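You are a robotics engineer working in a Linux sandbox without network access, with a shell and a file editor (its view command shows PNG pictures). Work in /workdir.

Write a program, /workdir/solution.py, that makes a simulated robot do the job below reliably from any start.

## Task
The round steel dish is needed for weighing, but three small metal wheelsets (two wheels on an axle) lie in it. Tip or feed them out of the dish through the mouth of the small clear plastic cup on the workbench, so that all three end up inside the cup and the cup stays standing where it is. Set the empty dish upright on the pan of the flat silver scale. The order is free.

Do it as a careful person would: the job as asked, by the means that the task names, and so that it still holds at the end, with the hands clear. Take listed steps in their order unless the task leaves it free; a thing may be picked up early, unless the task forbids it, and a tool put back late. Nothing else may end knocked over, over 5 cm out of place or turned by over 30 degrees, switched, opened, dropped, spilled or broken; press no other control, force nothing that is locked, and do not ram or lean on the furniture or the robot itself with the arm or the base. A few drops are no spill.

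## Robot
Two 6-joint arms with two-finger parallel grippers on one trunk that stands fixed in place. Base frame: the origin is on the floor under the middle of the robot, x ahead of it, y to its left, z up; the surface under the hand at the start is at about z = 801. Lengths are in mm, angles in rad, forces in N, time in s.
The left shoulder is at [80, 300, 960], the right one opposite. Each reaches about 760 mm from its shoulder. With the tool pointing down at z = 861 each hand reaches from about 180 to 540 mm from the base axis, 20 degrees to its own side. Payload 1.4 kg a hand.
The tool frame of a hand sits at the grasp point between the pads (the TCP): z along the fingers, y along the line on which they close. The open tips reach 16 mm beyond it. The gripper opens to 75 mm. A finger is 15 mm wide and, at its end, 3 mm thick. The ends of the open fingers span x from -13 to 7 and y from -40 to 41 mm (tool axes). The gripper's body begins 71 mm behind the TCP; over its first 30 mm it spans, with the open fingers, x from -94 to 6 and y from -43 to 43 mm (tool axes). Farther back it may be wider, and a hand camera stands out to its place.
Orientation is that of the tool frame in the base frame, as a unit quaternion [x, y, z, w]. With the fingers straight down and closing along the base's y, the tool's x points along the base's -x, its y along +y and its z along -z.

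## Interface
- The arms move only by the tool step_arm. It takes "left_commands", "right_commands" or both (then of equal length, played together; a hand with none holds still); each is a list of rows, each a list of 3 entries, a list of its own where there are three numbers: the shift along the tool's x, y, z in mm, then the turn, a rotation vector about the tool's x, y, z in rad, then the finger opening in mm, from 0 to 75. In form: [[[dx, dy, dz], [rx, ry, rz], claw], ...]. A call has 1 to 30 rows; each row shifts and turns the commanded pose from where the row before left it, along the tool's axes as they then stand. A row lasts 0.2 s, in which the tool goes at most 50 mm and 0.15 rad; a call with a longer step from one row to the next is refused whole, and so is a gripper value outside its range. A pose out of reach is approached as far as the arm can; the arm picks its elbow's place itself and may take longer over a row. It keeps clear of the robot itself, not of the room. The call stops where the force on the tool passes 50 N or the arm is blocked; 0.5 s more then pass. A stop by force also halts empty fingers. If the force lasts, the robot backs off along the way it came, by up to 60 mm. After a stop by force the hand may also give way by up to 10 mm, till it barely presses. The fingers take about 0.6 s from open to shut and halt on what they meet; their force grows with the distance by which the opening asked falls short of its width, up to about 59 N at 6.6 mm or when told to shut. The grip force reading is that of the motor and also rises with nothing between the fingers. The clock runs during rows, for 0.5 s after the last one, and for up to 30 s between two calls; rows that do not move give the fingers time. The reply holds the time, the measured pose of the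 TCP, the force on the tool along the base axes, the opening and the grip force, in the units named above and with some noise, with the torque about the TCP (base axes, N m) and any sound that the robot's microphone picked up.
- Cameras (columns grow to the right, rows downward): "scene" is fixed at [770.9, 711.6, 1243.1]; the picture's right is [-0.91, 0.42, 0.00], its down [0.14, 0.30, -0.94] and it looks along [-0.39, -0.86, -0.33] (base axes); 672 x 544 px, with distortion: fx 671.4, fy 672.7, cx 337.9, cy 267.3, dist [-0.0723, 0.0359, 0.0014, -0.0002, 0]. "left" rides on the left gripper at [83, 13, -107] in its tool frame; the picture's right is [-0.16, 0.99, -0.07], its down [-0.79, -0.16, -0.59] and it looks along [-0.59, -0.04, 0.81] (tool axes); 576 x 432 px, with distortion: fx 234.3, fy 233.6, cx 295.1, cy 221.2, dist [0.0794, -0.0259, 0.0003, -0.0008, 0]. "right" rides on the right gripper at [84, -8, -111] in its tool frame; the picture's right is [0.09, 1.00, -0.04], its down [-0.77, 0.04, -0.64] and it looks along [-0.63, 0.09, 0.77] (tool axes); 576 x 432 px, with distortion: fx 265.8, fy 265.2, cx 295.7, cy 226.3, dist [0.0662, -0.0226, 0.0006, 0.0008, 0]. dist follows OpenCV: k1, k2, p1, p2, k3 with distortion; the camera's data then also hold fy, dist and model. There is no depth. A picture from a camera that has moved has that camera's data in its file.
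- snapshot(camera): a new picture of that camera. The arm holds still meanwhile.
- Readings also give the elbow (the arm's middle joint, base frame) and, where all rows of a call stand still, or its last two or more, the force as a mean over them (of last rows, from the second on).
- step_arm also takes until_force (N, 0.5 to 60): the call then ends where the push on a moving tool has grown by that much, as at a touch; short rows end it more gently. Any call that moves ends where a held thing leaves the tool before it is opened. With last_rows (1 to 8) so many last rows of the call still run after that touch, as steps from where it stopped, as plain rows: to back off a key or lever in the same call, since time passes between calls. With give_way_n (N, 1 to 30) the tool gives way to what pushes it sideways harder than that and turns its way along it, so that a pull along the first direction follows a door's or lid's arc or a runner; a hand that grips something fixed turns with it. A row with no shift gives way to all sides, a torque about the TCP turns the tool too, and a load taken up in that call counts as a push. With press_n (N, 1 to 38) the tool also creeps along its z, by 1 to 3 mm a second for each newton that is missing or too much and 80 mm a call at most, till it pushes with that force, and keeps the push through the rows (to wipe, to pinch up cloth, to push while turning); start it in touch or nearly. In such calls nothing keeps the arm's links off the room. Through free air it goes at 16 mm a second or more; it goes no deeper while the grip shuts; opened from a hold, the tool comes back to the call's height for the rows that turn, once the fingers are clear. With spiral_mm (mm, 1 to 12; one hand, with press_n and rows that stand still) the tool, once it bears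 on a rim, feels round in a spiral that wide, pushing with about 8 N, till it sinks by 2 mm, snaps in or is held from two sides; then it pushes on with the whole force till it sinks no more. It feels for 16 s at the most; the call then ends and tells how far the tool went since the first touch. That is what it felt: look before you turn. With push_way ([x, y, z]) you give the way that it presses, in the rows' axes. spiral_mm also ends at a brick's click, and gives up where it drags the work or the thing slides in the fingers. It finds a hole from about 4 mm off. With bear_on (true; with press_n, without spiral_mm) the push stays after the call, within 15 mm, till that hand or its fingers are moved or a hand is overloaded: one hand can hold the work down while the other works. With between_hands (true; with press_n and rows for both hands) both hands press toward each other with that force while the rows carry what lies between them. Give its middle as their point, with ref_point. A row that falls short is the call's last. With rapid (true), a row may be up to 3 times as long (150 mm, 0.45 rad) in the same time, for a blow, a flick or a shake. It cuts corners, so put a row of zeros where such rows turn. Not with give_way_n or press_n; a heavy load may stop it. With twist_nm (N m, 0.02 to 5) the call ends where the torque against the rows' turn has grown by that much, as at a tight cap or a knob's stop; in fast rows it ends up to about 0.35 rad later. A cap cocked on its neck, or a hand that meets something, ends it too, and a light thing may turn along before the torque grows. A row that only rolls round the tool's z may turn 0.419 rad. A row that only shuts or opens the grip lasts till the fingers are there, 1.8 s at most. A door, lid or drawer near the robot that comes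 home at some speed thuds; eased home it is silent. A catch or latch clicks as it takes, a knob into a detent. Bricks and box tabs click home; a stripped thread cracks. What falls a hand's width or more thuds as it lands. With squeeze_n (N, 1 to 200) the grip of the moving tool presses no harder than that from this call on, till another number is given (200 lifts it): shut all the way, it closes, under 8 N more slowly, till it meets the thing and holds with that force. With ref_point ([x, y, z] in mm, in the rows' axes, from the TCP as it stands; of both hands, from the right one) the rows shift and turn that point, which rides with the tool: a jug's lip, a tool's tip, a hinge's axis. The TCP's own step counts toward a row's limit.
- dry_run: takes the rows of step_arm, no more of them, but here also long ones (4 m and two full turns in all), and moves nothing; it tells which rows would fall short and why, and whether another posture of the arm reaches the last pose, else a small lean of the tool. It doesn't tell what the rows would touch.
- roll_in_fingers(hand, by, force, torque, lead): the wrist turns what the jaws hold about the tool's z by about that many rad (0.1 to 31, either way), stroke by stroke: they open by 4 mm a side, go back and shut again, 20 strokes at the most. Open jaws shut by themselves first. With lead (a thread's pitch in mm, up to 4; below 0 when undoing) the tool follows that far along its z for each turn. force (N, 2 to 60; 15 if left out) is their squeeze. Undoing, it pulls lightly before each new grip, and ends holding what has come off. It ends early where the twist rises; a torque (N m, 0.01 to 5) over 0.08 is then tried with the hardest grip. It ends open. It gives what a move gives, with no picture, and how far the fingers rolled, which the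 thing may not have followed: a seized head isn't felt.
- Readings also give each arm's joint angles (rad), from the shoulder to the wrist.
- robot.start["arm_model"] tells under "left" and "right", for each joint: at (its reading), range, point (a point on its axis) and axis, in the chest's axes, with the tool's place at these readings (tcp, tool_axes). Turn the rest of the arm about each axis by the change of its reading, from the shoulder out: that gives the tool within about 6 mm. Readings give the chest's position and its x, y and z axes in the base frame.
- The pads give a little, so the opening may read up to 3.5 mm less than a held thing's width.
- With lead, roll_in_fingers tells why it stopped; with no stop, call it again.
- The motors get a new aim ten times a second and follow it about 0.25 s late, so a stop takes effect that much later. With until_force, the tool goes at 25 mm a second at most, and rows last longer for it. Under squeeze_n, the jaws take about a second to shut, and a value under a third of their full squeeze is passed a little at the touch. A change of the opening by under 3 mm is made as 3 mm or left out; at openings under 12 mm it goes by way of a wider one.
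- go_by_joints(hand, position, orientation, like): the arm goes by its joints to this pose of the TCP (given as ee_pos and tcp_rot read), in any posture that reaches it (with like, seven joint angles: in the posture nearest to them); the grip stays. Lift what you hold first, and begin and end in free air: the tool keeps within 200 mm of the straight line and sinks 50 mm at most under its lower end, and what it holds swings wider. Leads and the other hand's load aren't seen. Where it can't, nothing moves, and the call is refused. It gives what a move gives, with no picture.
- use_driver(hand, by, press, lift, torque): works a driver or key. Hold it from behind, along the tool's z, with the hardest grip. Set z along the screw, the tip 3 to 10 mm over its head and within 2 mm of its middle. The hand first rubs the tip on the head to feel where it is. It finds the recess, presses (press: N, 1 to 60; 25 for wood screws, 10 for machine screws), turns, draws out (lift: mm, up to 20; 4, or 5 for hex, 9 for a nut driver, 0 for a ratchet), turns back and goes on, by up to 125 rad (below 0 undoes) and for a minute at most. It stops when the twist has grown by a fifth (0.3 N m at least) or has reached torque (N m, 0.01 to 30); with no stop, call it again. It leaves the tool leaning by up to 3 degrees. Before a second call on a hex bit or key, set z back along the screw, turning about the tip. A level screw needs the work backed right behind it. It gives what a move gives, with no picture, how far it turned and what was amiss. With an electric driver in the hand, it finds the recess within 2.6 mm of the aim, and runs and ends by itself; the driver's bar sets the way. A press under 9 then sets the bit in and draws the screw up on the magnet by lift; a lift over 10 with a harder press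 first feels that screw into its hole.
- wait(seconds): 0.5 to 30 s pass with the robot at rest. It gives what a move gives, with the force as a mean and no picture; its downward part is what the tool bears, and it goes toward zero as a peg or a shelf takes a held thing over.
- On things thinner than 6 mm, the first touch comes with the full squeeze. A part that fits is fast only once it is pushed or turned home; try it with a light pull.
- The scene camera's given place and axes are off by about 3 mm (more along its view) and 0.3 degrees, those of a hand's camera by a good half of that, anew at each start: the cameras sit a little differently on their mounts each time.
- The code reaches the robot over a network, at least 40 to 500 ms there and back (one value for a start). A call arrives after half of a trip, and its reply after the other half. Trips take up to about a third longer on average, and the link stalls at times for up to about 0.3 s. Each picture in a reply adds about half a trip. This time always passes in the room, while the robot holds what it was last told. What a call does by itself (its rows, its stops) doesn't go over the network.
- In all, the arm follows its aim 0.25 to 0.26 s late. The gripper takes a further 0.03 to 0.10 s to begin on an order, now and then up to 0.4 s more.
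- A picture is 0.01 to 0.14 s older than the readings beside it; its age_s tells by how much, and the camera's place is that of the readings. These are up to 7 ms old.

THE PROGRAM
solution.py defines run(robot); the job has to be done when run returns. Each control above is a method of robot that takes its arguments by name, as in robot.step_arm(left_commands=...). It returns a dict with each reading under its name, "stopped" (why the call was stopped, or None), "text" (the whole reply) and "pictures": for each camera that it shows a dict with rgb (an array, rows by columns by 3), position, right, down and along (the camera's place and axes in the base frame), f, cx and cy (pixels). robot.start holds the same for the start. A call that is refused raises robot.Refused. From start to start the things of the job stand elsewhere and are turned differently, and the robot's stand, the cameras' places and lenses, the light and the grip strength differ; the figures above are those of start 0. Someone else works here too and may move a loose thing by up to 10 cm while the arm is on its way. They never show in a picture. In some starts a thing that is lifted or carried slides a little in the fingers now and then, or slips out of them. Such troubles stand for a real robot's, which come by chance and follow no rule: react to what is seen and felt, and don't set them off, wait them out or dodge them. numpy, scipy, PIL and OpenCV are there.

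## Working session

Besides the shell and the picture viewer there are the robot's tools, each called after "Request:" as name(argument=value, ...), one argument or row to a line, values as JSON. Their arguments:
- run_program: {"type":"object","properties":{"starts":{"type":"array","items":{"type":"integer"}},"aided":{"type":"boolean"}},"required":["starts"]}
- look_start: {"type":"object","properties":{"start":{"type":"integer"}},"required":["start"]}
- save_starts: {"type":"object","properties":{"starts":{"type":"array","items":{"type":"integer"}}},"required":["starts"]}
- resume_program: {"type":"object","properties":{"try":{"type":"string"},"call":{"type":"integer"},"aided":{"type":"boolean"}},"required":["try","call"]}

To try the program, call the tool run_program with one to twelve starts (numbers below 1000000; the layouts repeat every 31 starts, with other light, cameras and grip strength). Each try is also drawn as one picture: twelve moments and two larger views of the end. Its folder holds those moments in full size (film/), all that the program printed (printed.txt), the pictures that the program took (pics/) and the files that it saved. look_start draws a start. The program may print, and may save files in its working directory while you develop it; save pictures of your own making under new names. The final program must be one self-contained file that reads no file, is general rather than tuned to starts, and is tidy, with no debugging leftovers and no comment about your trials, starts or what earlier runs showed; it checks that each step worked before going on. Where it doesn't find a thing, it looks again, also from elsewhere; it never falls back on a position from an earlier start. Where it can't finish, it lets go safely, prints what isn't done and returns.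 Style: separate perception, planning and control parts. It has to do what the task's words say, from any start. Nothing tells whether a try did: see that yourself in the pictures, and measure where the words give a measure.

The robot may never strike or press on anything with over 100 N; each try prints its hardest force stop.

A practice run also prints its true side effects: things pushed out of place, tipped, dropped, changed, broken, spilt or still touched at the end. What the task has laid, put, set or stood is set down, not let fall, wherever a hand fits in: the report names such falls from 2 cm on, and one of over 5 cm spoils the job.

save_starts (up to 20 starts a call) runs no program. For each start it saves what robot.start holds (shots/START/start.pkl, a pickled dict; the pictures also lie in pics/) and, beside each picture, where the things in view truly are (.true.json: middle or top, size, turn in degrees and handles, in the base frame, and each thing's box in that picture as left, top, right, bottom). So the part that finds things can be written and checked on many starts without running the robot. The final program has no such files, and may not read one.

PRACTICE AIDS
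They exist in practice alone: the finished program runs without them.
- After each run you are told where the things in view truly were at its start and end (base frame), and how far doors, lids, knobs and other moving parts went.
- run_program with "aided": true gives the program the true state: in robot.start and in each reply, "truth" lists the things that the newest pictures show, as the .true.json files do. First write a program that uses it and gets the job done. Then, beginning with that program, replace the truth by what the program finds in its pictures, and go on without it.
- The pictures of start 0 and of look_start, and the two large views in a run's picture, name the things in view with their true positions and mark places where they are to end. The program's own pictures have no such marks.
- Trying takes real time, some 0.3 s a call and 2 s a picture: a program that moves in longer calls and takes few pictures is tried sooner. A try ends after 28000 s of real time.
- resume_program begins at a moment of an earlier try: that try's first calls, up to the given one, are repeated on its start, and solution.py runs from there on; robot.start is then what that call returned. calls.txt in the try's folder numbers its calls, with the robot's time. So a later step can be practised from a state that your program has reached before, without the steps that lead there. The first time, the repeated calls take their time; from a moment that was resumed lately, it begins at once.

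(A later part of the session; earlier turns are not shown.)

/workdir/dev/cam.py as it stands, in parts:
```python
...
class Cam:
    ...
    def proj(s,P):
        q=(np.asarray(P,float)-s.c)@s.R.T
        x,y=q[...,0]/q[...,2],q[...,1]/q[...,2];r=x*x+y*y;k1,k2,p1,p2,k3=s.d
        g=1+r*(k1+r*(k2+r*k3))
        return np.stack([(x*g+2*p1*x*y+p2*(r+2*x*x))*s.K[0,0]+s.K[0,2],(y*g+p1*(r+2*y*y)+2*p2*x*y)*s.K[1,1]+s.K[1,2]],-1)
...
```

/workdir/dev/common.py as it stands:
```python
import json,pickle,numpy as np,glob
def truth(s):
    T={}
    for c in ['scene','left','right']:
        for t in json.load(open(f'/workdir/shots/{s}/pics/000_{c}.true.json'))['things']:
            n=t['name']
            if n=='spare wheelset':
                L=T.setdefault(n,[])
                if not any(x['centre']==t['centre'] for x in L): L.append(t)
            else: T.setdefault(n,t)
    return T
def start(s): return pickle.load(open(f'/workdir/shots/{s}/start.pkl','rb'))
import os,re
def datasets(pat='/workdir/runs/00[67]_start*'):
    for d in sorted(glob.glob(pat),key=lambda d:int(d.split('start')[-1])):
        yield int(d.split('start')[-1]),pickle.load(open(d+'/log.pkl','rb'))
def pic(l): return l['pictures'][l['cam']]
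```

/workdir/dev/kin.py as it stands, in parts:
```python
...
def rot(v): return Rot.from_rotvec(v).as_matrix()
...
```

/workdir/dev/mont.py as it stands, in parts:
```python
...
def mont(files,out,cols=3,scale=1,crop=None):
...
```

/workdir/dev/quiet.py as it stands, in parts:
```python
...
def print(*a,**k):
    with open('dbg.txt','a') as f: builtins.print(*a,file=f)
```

View /tmp/a.png

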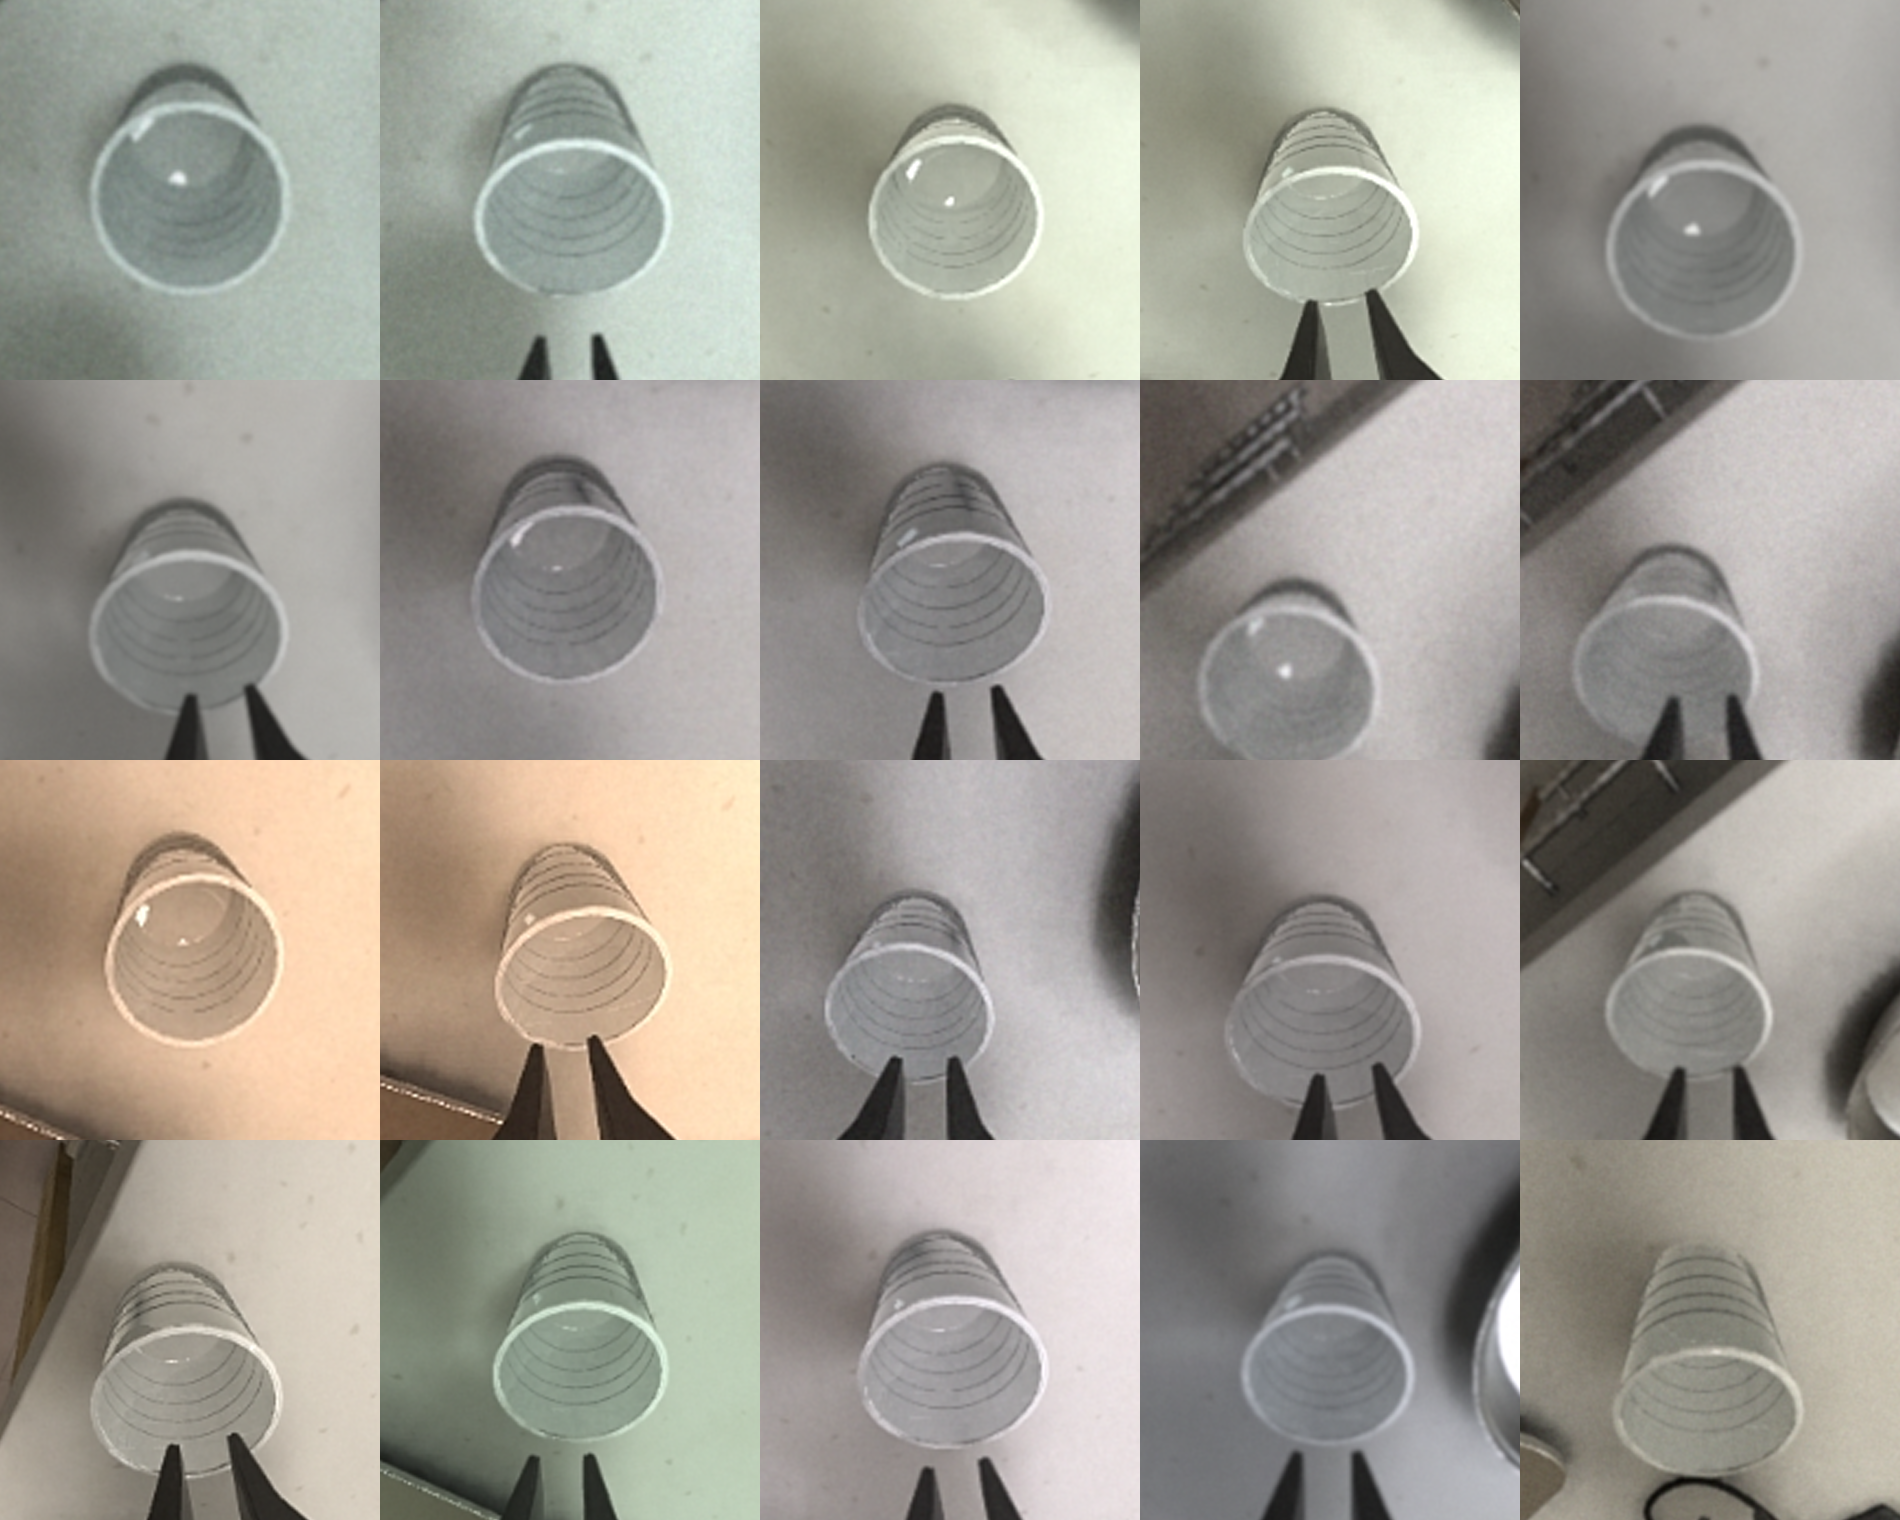

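View /tmp/b.png

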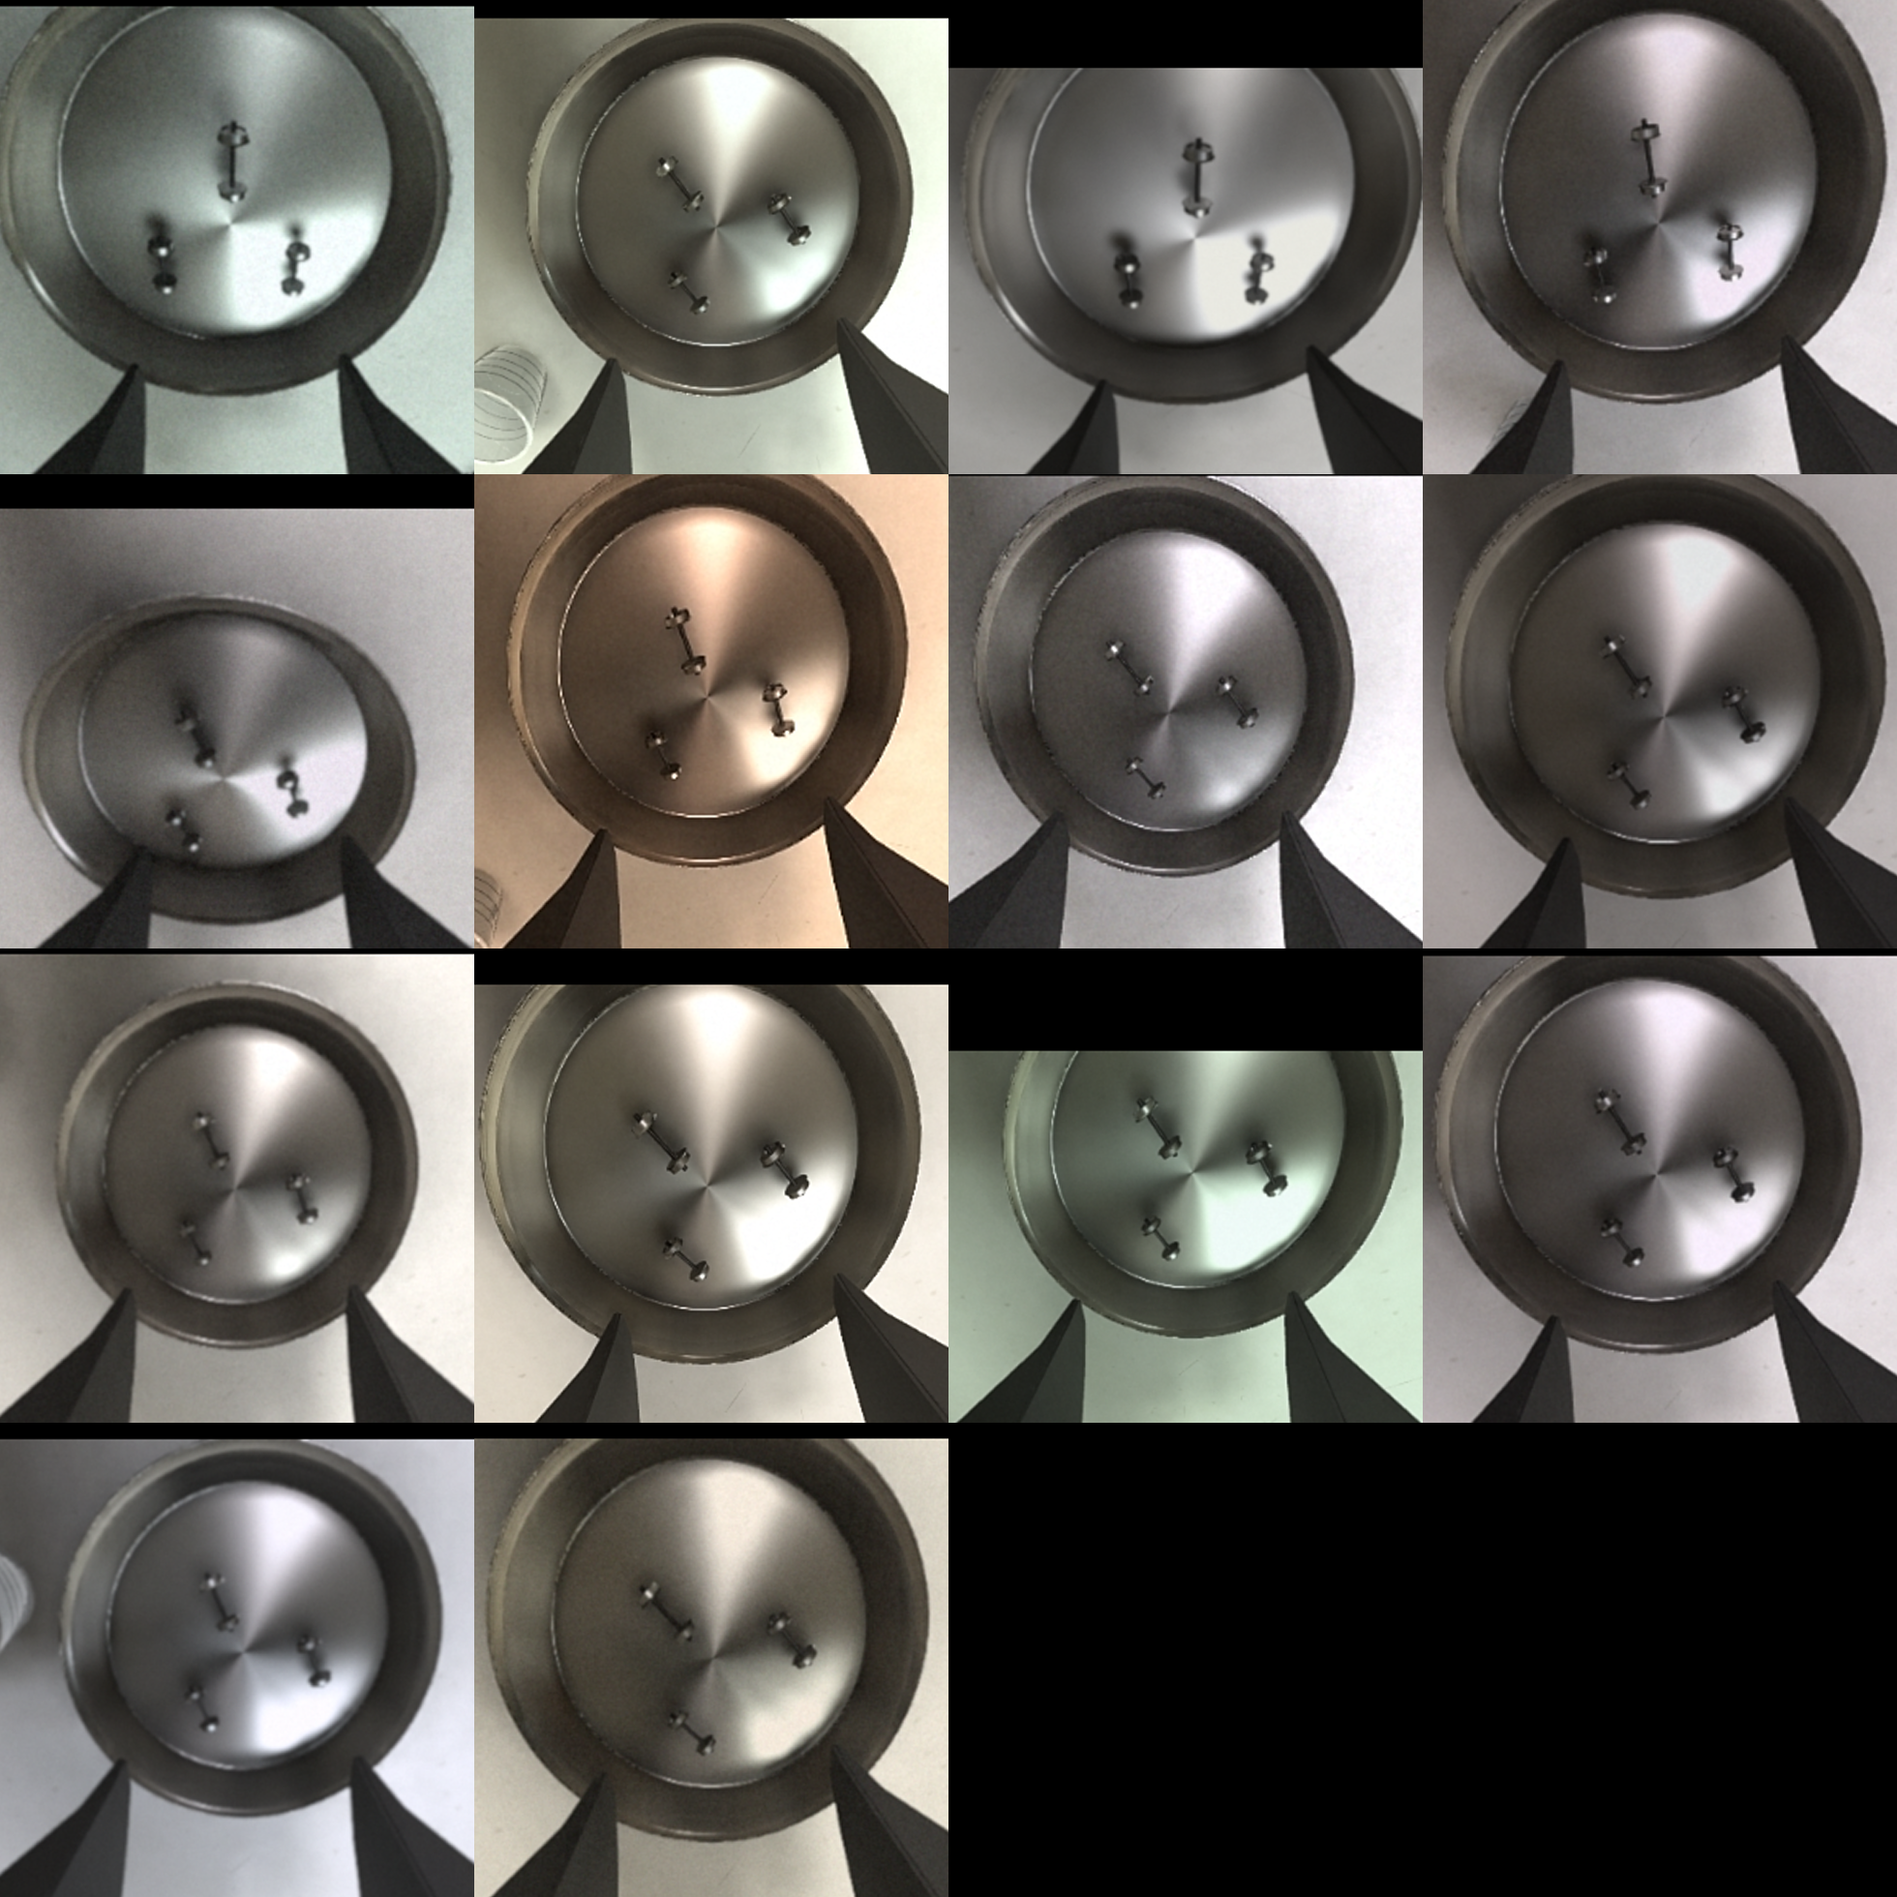

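```bash
cd /workdir/dev; cat > cal.py <<'E'
from common import *;from cam import *;from kin import *;from mont import mont
from scipy.optimize import least_squares
from scipy.ndimage import map_coordinates,gaussian_filter1d
np.set_printoptions(precision=2,suppress=True,linewidth=170)
def logim(c): return cv2.GaussianBlur(np.log(c.rgb.astype(np.float32).mean(2)+12),(0,0),.7)
def circ(r,h,n=120):
    a=np.arange(n)*2*np.pi/n
    return np.c_[r*np.cos(a),r*np.sin(a),a*0+h],np.c_[-np.sin(a),np.cos(a),a*0]
def size(T): return (sum(T['kitchen scale pan']['size'])+sum(T['kitchen scale']['size'][:2])+sum(T['steel parts dish']['size'][:2]))/(150+143.5+174+226+154+150)
def tool(l):
    r=l['read'];return np.array(r[l['cam']+'_ee_pos']),Rot.from_quat(r[l['cam']+'_tcp_rot']).as_matrix(),r[l['cam']+'_finger_gap']
def mask(c,l):
    m=np.ones(c.rgb.shape[:2],np.uint8)
    if l['cam']=='scene':return m
    p,R,g=tool(l)
    for sg in(1,-1):
        P=np.array([[x,sg*(g/2+y),z] for xs,ys,z in[((-8,8),(-2,5),18),((-45,10),(-2,25),-52)] for x in xs for y in ys])
        cv2.fillConvexPoly(m,cv2.convexHull(c.proj(P@R.T+p).astype(np.int32)),0)
    P=np.array([[x,y,z] for x in(-94,10) for y in(-62,62) for z in(-52,-100)])
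    cv2.fillConvexPoly(m,cv2.convexHull(c.proj(P@R.T+p).astype(np.int32)),0)
    return m
if __name__=='__main__':
    A=[];B=[];S=[]
    for s,D in datasets():
        T=D['truth'];k=size(T);z0=T['mixing cup']['foot_top_z'][0]
        print(s,k,z0/k)
        for l in D['log']:
            c=Cam(pic(l))
            if s in(1,2,5) and l['tag'] in('dish_hi','cup_mid','scale'):
                im=c.rgb.copy();m=mask(c,l);im[m==0,0]+=50
                p,R,g=tool(l)
                for x in(-7,7):
                    for y in(-g/2,g/2):cv2.circle(im,tuple(c.proj(p+R@[x,y,16]).round().astype(int)),1,(0,255,0),-1)
                A.append(im)
            if l['cam']=='scene' and s in(1,3,4,7,29,13):
                t=T['kitchen scale'];a=np.radians(t['yaw']+90)
                X,Y=np.meshgrid(np.arange(-130,130,.5),np.arange(110,-110,-.5))
                P=np.stack([X,Y,X*0],-1)*k@rot([0,0,a]).T+[*t['centre'][:2],t['foot_top_z'][1]]
                uv=c.proj(P).astype(np.float32);S.append(cv2.remap(c.rgb,uv,None,cv2.INTER_CUBIC))
    mont(A,'/tmp/a.png',3,.9);mont(S,'/tmp/b.png',3)
E
python cal.py
```

```text
1 1.0335839598997494 805.9335596508245
2 0.9323308270676691 809.7983870967743
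3 1.0325814536340852 809.621359223301
4 1.0055137844611528 796.6076769690928
5 1.025563909774436 798.5850439882698
7 0.9273182957393483 808.7837837837839
8 0.9072681704260651 796.8977900552486
9 1.0466165413533834 802.5862068965517
10 0.9052631578947369 795.3488372093022
12 1.0145363408521304 799.3799407114624
13 0.9283208020050125 810.0647948164146
19 0.9984962406015038 796.1972891566265
28 0.9022556390977443 792.4583333333334
29 1.0215538847117795 792.909715407262
```

View /tmp/a.png

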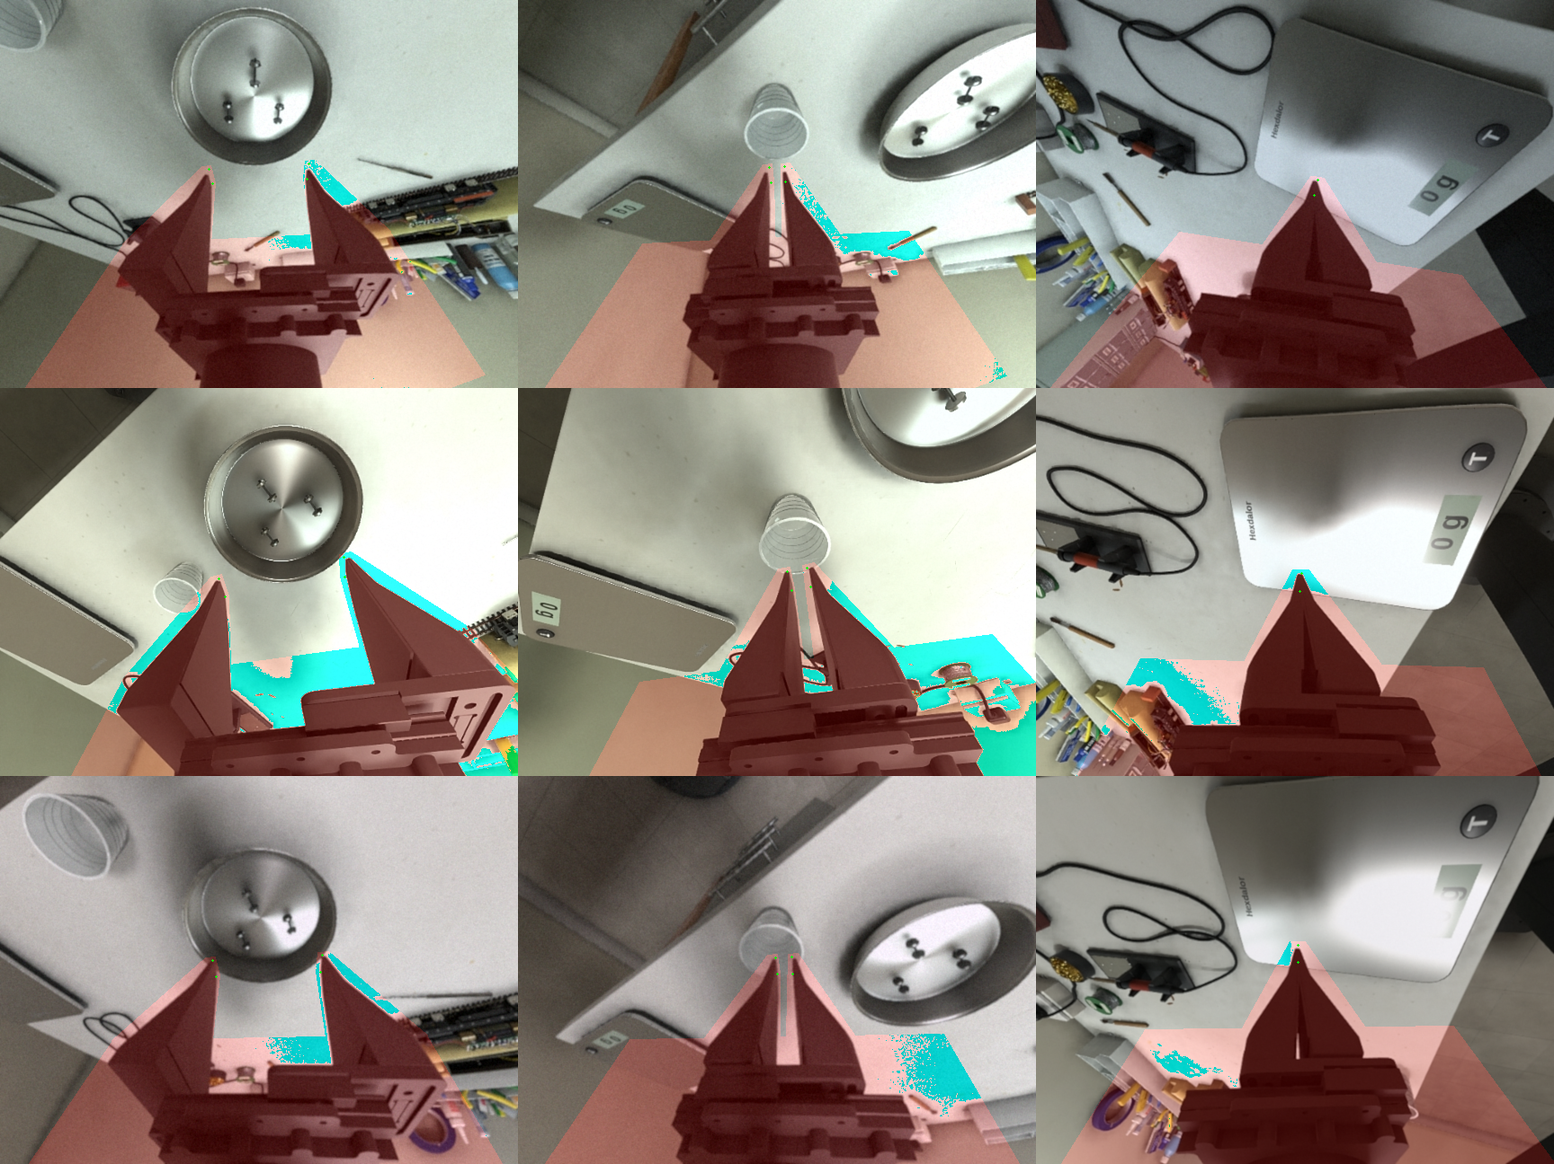

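View /tmp/b.png

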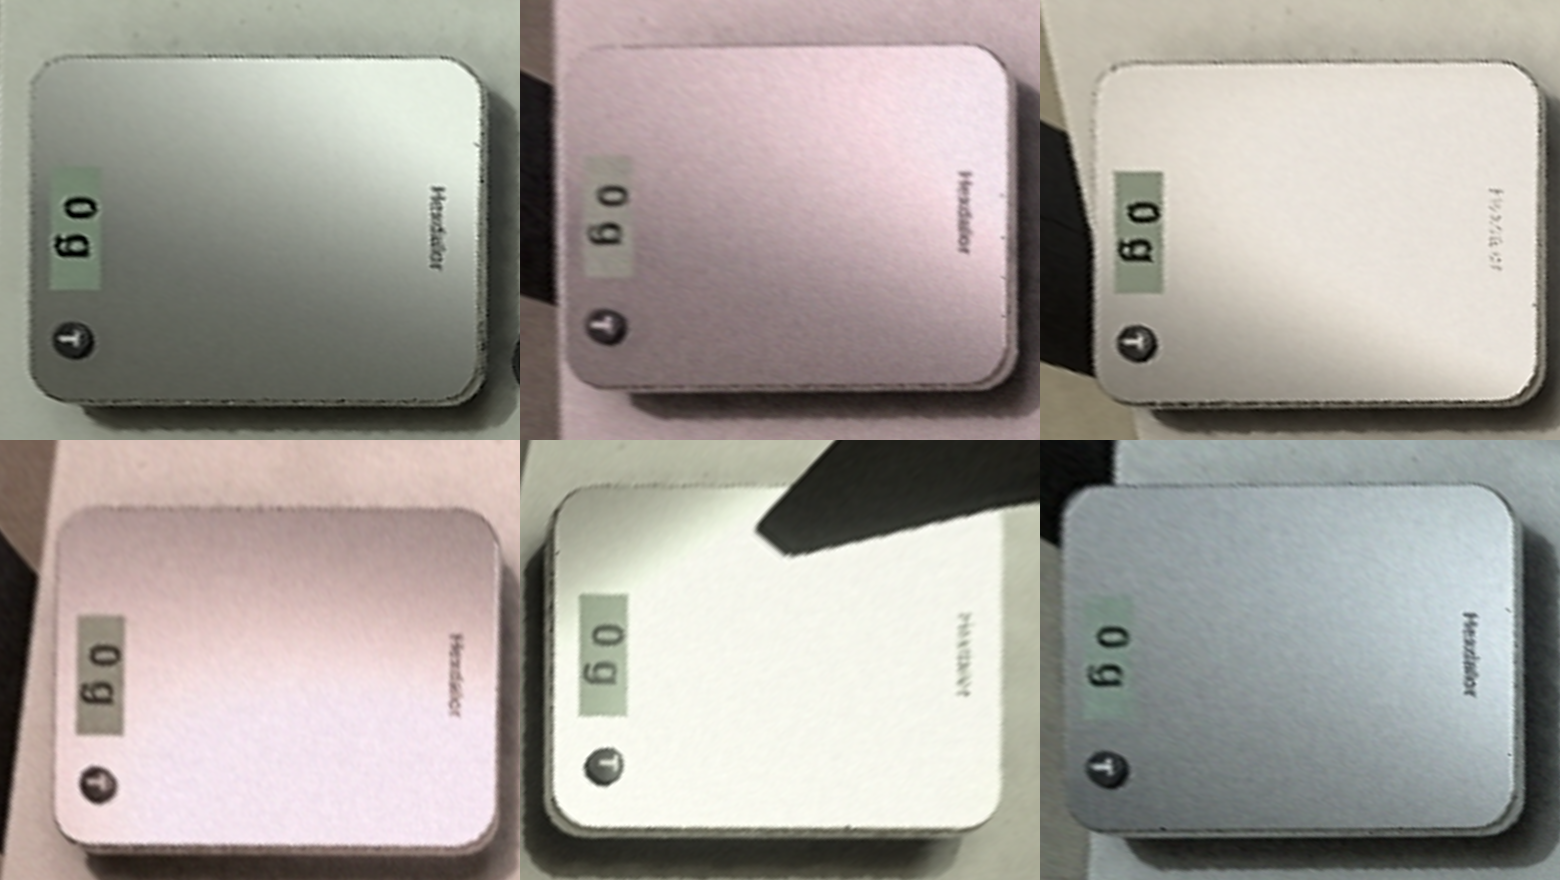

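```bash
cd /workdir; ls; ls dev runs; cat dev/common.py dev/kin.py dev/base1.py dev/cam.py dev/cal.py
```

```text
dev
pics
runs
shots
solution.py
start0
dev:
base0.py
base1.py
cal.py
cam.py
common.py
e1.py
e2.py
e3.py
kin.py
mont.py
quiet.py

runs:
003_start0
004_start0
005_start0
005_start20
006_start1
006_start2
007_start10
007_start12
007_start13
007_start19
007_start28
007_start29
007_start3
007_start4
007_start5
007_start7
007_start8
007_start9
import json,pickle,numpy as np,glob
def truth(s):
    T={}
    for c in ['scene','left','right']:
        for t in json.load(open(f'/workdir/shots/{s}/pics/000_{c}.true.json'))['things']:
            n=t['name']
            if n=='spare wheelset':
                L=T.setdefault(n,[])
                if not any(x['centre']==t['centre'] for x in L): L.append(t)
            else: T.setdefault(n,t)
    return T
def start(s): return pickle.load(open(f'/workdir/shots/{s}/start.pkl','rb'))
import os,re
def datasets(pat='/workdir/runs/00[67]_start*'):
    for d in sorted(glob.glob(pat),key=lambda d:int(d.split('start')[-1])):
        yield int(d.split('start')[-1]),pickle.load(open(d+'/log.pkl','rb'))
def pic(l): return l['pictures'][l['cam']]
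import numpy as np
from scipy.spatial.transform import Rotation as Rot
def rot(v): return Rot.from_rotvec(v).as_matrix()
def rvec(R): return Rot.from_matrix(R).as_rotvec()
def orient(yaw,tilt,roll=0):
    R0=np.array([[-1,0,0],[0,1,0],[0,0,-1.]])
    return rot([0,0,yaw])@rot([0,-tilt,0])@rot([0,0,roll])@R0
class Kin:
    def __init__(s,start,side):
        m=start['arm_model'][side]
        s.idx=[i for i,a in enumerate(m['axis']) if np.linalg.norm(a)>.5]
        A=np.array(start['chest axes']).T;c=np.array(start['chest position'])
        s.at=np.array(m['at'])[s.idx];s.lim=np.array(m['range'])[s.idx]
        s.pt=np.array(m['point'])[s.idx]@A.T+c;s.ax=np.array(m['axis'])[s.idx]@A.T
        s.ax/=np.linalg.norm(s.ax,axis=1)[:,None]
        s.tcp=A@m['tcp']+c;s.R=Rot.from_matrix(A@np.array(m['tool_axes']).T).as_matrix()
    def fk(s,q,jac=False):
        R=np.eye(3);t=np.zeros(3);P=[];X=[]
        Rs=Rot.from_rotvec(s.ax*(np.asarray(q)-s.at)[:,None]).as_matrix()
        for i in range(6):
            P.append(R@s.pt[i]+t);X.append(R@s.ax[i])
            t=t+R@(s.pt[i]-Rs[i]@s.pt[i]);R=R@Rs[i]
        p=R@s.tcp+t
        if jac:
            P=np.array(P);X=np.array(X)
            return p,R@s.R,np.vstack([np.cross(X,p-P).T,X.T])
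        return p,R@s.R
    def ik(s,p,R,q=None,clip=False):
        q=s.at.copy() if q is None else np.array(q,float)
        W=np.array([1,1,1,200,200,200.])
        for _ in range(60):
            pc,Rc,J=s.fk(q,True);e=np.r_[p-pc,rvec(R@Rc.T)]*W
            if np.linalg.norm(e)<.02:break
            J=J*W[:,None];d=np.linalg.solve(J.T@J+25*np.eye(6),J.T@e)
            q=q+d*min(1,.4/abs(d).max())
            if clip:q=np.clip(q,*s.lim.T)
        return q,np.linalg.norm(e)
import pickle,time
np.set_printoptions(precision=2,suppress=True,linewidth=170)
LOG=[]
TIP=np.array([0,0,16.])
class Arm:
    def __init__(s,robot,side):
        s.r=robot;s.side=side;s.last=robot.start;s.K=Kin(robot.start,side);s.sg=1 if side=='left' else -1
        s.p,s.R=s.meas();s.g=75.;s.base=s.K.pt[0]
    def q(s): return np.array(s.last[s.side+'_joint angles'])[s.K.idx]
    def meas(s):
        return np.array(s.last[s.side+'_ee_pos'],float),Rot.from_quat(s.last[s.side+'_tcp_rot']).as_matrix()
    def az(s,p): return np.arctan2(p[1]-s.base[1],p[0]-s.base[0])
    def ik(s,p,R):
        q=s.K.at.copy();q[0]=s.az(p)*s.K.ax[0][2]
        return s.K.ik(p,R,q,clip=True)
    def ok(s,p,R):
        q,e=s.ik(p,R)
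        return e<.1 and (q-s.K.lim[:,0]>[.05,.05,.3,.05,.05,.05]).all() and (s.K.lim[:,1]-q>.05).all()
    def play(s,poses,g=None,hold=0,tag='',**kw):
        if g is not None: s.g=g
        rows=[]
        for p,R in poses:
            rows.append([(s.R.T@(p-s.p)).tolist(),rvec(s.R.T@R).tolist(),s.g]);s.p,s.R=p,R
        rows+=[[[0,0,0],[0,0,0],s.g]]*hold
        for i in range(0,len(rows),30):
            s.last=s.r.step_arm(**{s.side+'_commands':rows[i:i+30]},**kw)
            short=[v for k,v in s.last.items() if 'out of reach' in k]
            if short or s.last['stopped']:break
        pm,Rm=s.meas();qc,e=s.K.ik(s.p,s.R,s.q())
        print(s.side[0],tag,'t',s.last['clock'],'cmd',s.p.round(1),'err',(pm-s.p).round(1),np.degrees(rvec(Rm@s.R.T)).round(1),'dq',((s.q()-qc)*1000).round(),'F',s.last[s.side+'_contact_force'],s.last[s.side+'_finger_gap'],s.last[s.side+'_grip_force'],s.last['stopped'],short)
        if short or s.last['stopped']: s.p,s.R=pm,Rm
    def go(s,p,R=None,g=None,step=30,**kw):
        p=np.array(p,float);R=s.R if R is None else R
        rv=rvec(s.R.T@R)
        n=int(max(1,np.ceil(np.linalg.norm(p-s.p)/step),np.ceil(np.linalg.norm(rv)/0.12)))
        s.play([(s.p+(p-s.p)*t,s.R@rot(rv*t)) for t in np.arange(1,n+1)/n],g,**kw)
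    def travel(s,p,R,g=None,step=30,**kw):
        q0,_=s.K.ik(s.p,s.R,s.q(),clip=True);q1,e=s.ik(p,R)
        if e>1: print('UNREACHABLE',e)
        n=2
        while True:
            P=[(s.p,s.R)]+[s.K.fk(q0+(q1-q0)*t) for t in np.arange(1,n+1)/n]
            if all(np.linalg.norm(a[0]-b[0])<step and np.linalg.norm(rvec(a[1].T@b[1]))<.13 for a,b in zip(P,P[1:])):break
            n+=1
        s.play(P[1:],g,**kw)
    def pose(s,tip,yaw=None,tilt0=0,roll=0):
        for t in np.arange(tilt0,1.0,.04):
            R=orient(s.az(tip) if yaw is None else yaw,t,roll);p=tip-R@TIP
            if s.ok(p,R):return p,R
        print('NO POSE',tip);return None
    def polar(s,r,a,z): return np.array([s.base[0]+r*np.cos(a),s.base[1]+s.sg*r*np.sin(a),z])
    def park(s,g=0): s.travel(*s.pose(s.polar(230,0.5,980)),g=g)
def snap(robot,c,tag='',arm=None):
    r=dict(robot.snapshot(camera=c));r['tag']=tag;r['cam']=c
    if arm: r['read']={k:v for k,v in arm.last.items() if k not in('truth','pictures')}
    LOG.append(r);return r
def rimpose(c,rimz,rad,phi,flip,pitch,depth,slope=0.38):
    o=np.array([np.cos(phi),np.sin(phi),0]);up=np.array([0,0,1.])
    z=-(o*np.sin(slope)+up*np.cos(slope));y=flip*(o*np.cos(slope)-up*np.sin(slope))
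    R=np.c_[np.cross(y,z),y,z]@rot([0,-pitch,0])
    return np.r_[c[:2],rimz]+o*rad+z*depth-R@TIP,R
import numpy as np,cv2
class Cam:
    def __init__(s,p):
        s.c=np.array(p['position'],float);R=np.array([p['right'],p['down'],p['along']],float)
        u,_,v=np.linalg.svd(R);s.R=u@v
        s.K=np.array([[p['f'],0,p['cx']],[0,p.get('fy',p['f']),p['cy']],[0,0,1]]);s.d=np.array(p.get('dist',np.zeros(5)),float);s.rgb=p['rgb']
    def proj(s,P):
        q=(np.asarray(P,float)-s.c)@s.R.T
        x,y=q[...,0]/q[...,2],q[...,1]/q[...,2];r=x*x+y*y;k1,k2,p1,p2,k3=s.d
        g=1+r*(k1+r*(k2+r*k3))
        return np.stack([(x*g+2*p1*x*y+p2*(r+2*x*x))*s.K[0,0]+s.K[0,2],(y*g+p1*(r+2*y*y)+2*p2*x*y)*s.K[1,1]+s.K[1,2]],-1)
def crop(cam,P,rad,size=380):
    uv=cam.proj(P);r=rad*cam.K[0,0]/((np.array(P)-cam.c)@cam.R[2]);k=size/2/r
    M=np.array([[k,0,size/2-k*uv[0]],[0,k,size/2-k*uv[1]]])
    return cv2.warpAffine(cam.rgb,M,(size,size),flags=cv2.INTER_CUBIC),M
from common import *;from cam import *;from kin import *;from mont import mont
from scipy.optimize import least_squares
from scipy.ndimage import map_coordinates,gaussian_filter1d
np.set_printoptions(precision=2,suppress=True,linewidth=170)
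def logim(c): return cv2.GaussianBlur(np.log(c.rgb.astype(np.float32).mean(2)+12),(0,0),.7)
def circ(r,h,n=120):
    a=np.arange(n)*2*np.pi/n
    return np.c_[r*np.cos(a),r*np.sin(a),a*0+h],np.c_[-np.sin(a),np.cos(a),a*0]
def size(T): return (sum(T['kitchen scale pan']['size'])+sum(T['kitchen scale']['size'][:2])+sum(T['steel parts dish']['size'][:2]))/(150+143.5+174+226+154+150)
def tool(l):
    r=l['read'];return np.array(r[l['cam']+'_ee_pos']),Rot.from_quat(r[l['cam']+'_tcp_rot']).as_matrix(),r[l['cam']+'_finger_gap']
def mask(c,l):
    m=np.ones(c.rgb.shape[:2],np.uint8)
    if l['cam']=='scene':return m
    p,R,g=tool(l)
    for sg in(1,-1):
        P=np.array([[x,sg*(g/2+y),z] for xs,ys,z in[((-8,8),(-2,5),18),((-45,10),(-2,25),-52)] for x in xs for y in ys])
        cv2.fillConvexPoly(m,cv2.convexHull(c.proj(P@R.T+p).astype(np.int32)),0)
    P=np.array([[x,y,z] for x in(-94,10) for y in(-62,62) for z in(-52,-100)])
    cv2.fillConvexPoly(m,cv2.convexHull(c.proj(P@R.T+p).astype(np.int32)),0)
    return m
if __name__=='__main__':
    A=[];B=[];S=[]
    for s,D in datasets():
        T=D['truth'];k=size(T);z0=T['mixing cup']['foot_top_z'][0]
        print(s,k,z0/k)
        for l in D['log']:
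            c=Cam(pic(l))
            if s in(1,2,5) and l['tag'] in('dish_hi','cup_mid','scale'):
                im=c.rgb.copy();m=mask(c,l);im[m==0,0]+=50
                p,R,g=tool(l)
                for x in(-7,7):
                    for y in(-g/2,g/2):cv2.circle(im,tuple(c.proj(p+R@[x,y,16]).round().astype(int)),1,(0,255,0),-1)
                A.append(im)
            if l['cam']=='scene' and s in(1,3,4,7,29,13):
                t=T['kitchen scale'];a=np.radians(t['yaw']+90)
                X,Y=np.meshgrid(np.arange(-130,130,.5),np.arange(110,-110,-.5))
                P=np.stack([X,Y,X*0],-1)*k@rot([0,0,a]).T+[*t['centre'][:2],t['foot_top_z'][1]]
                uv=c.proj(P).astype(np.float32);S.append(cv2.remap(c.rgb,uv,None,cv2.INTER_CUBIC))
    mont(A,'/tmp/a.png',3,.9);mont(S,'/tmp/b.png',3)
```

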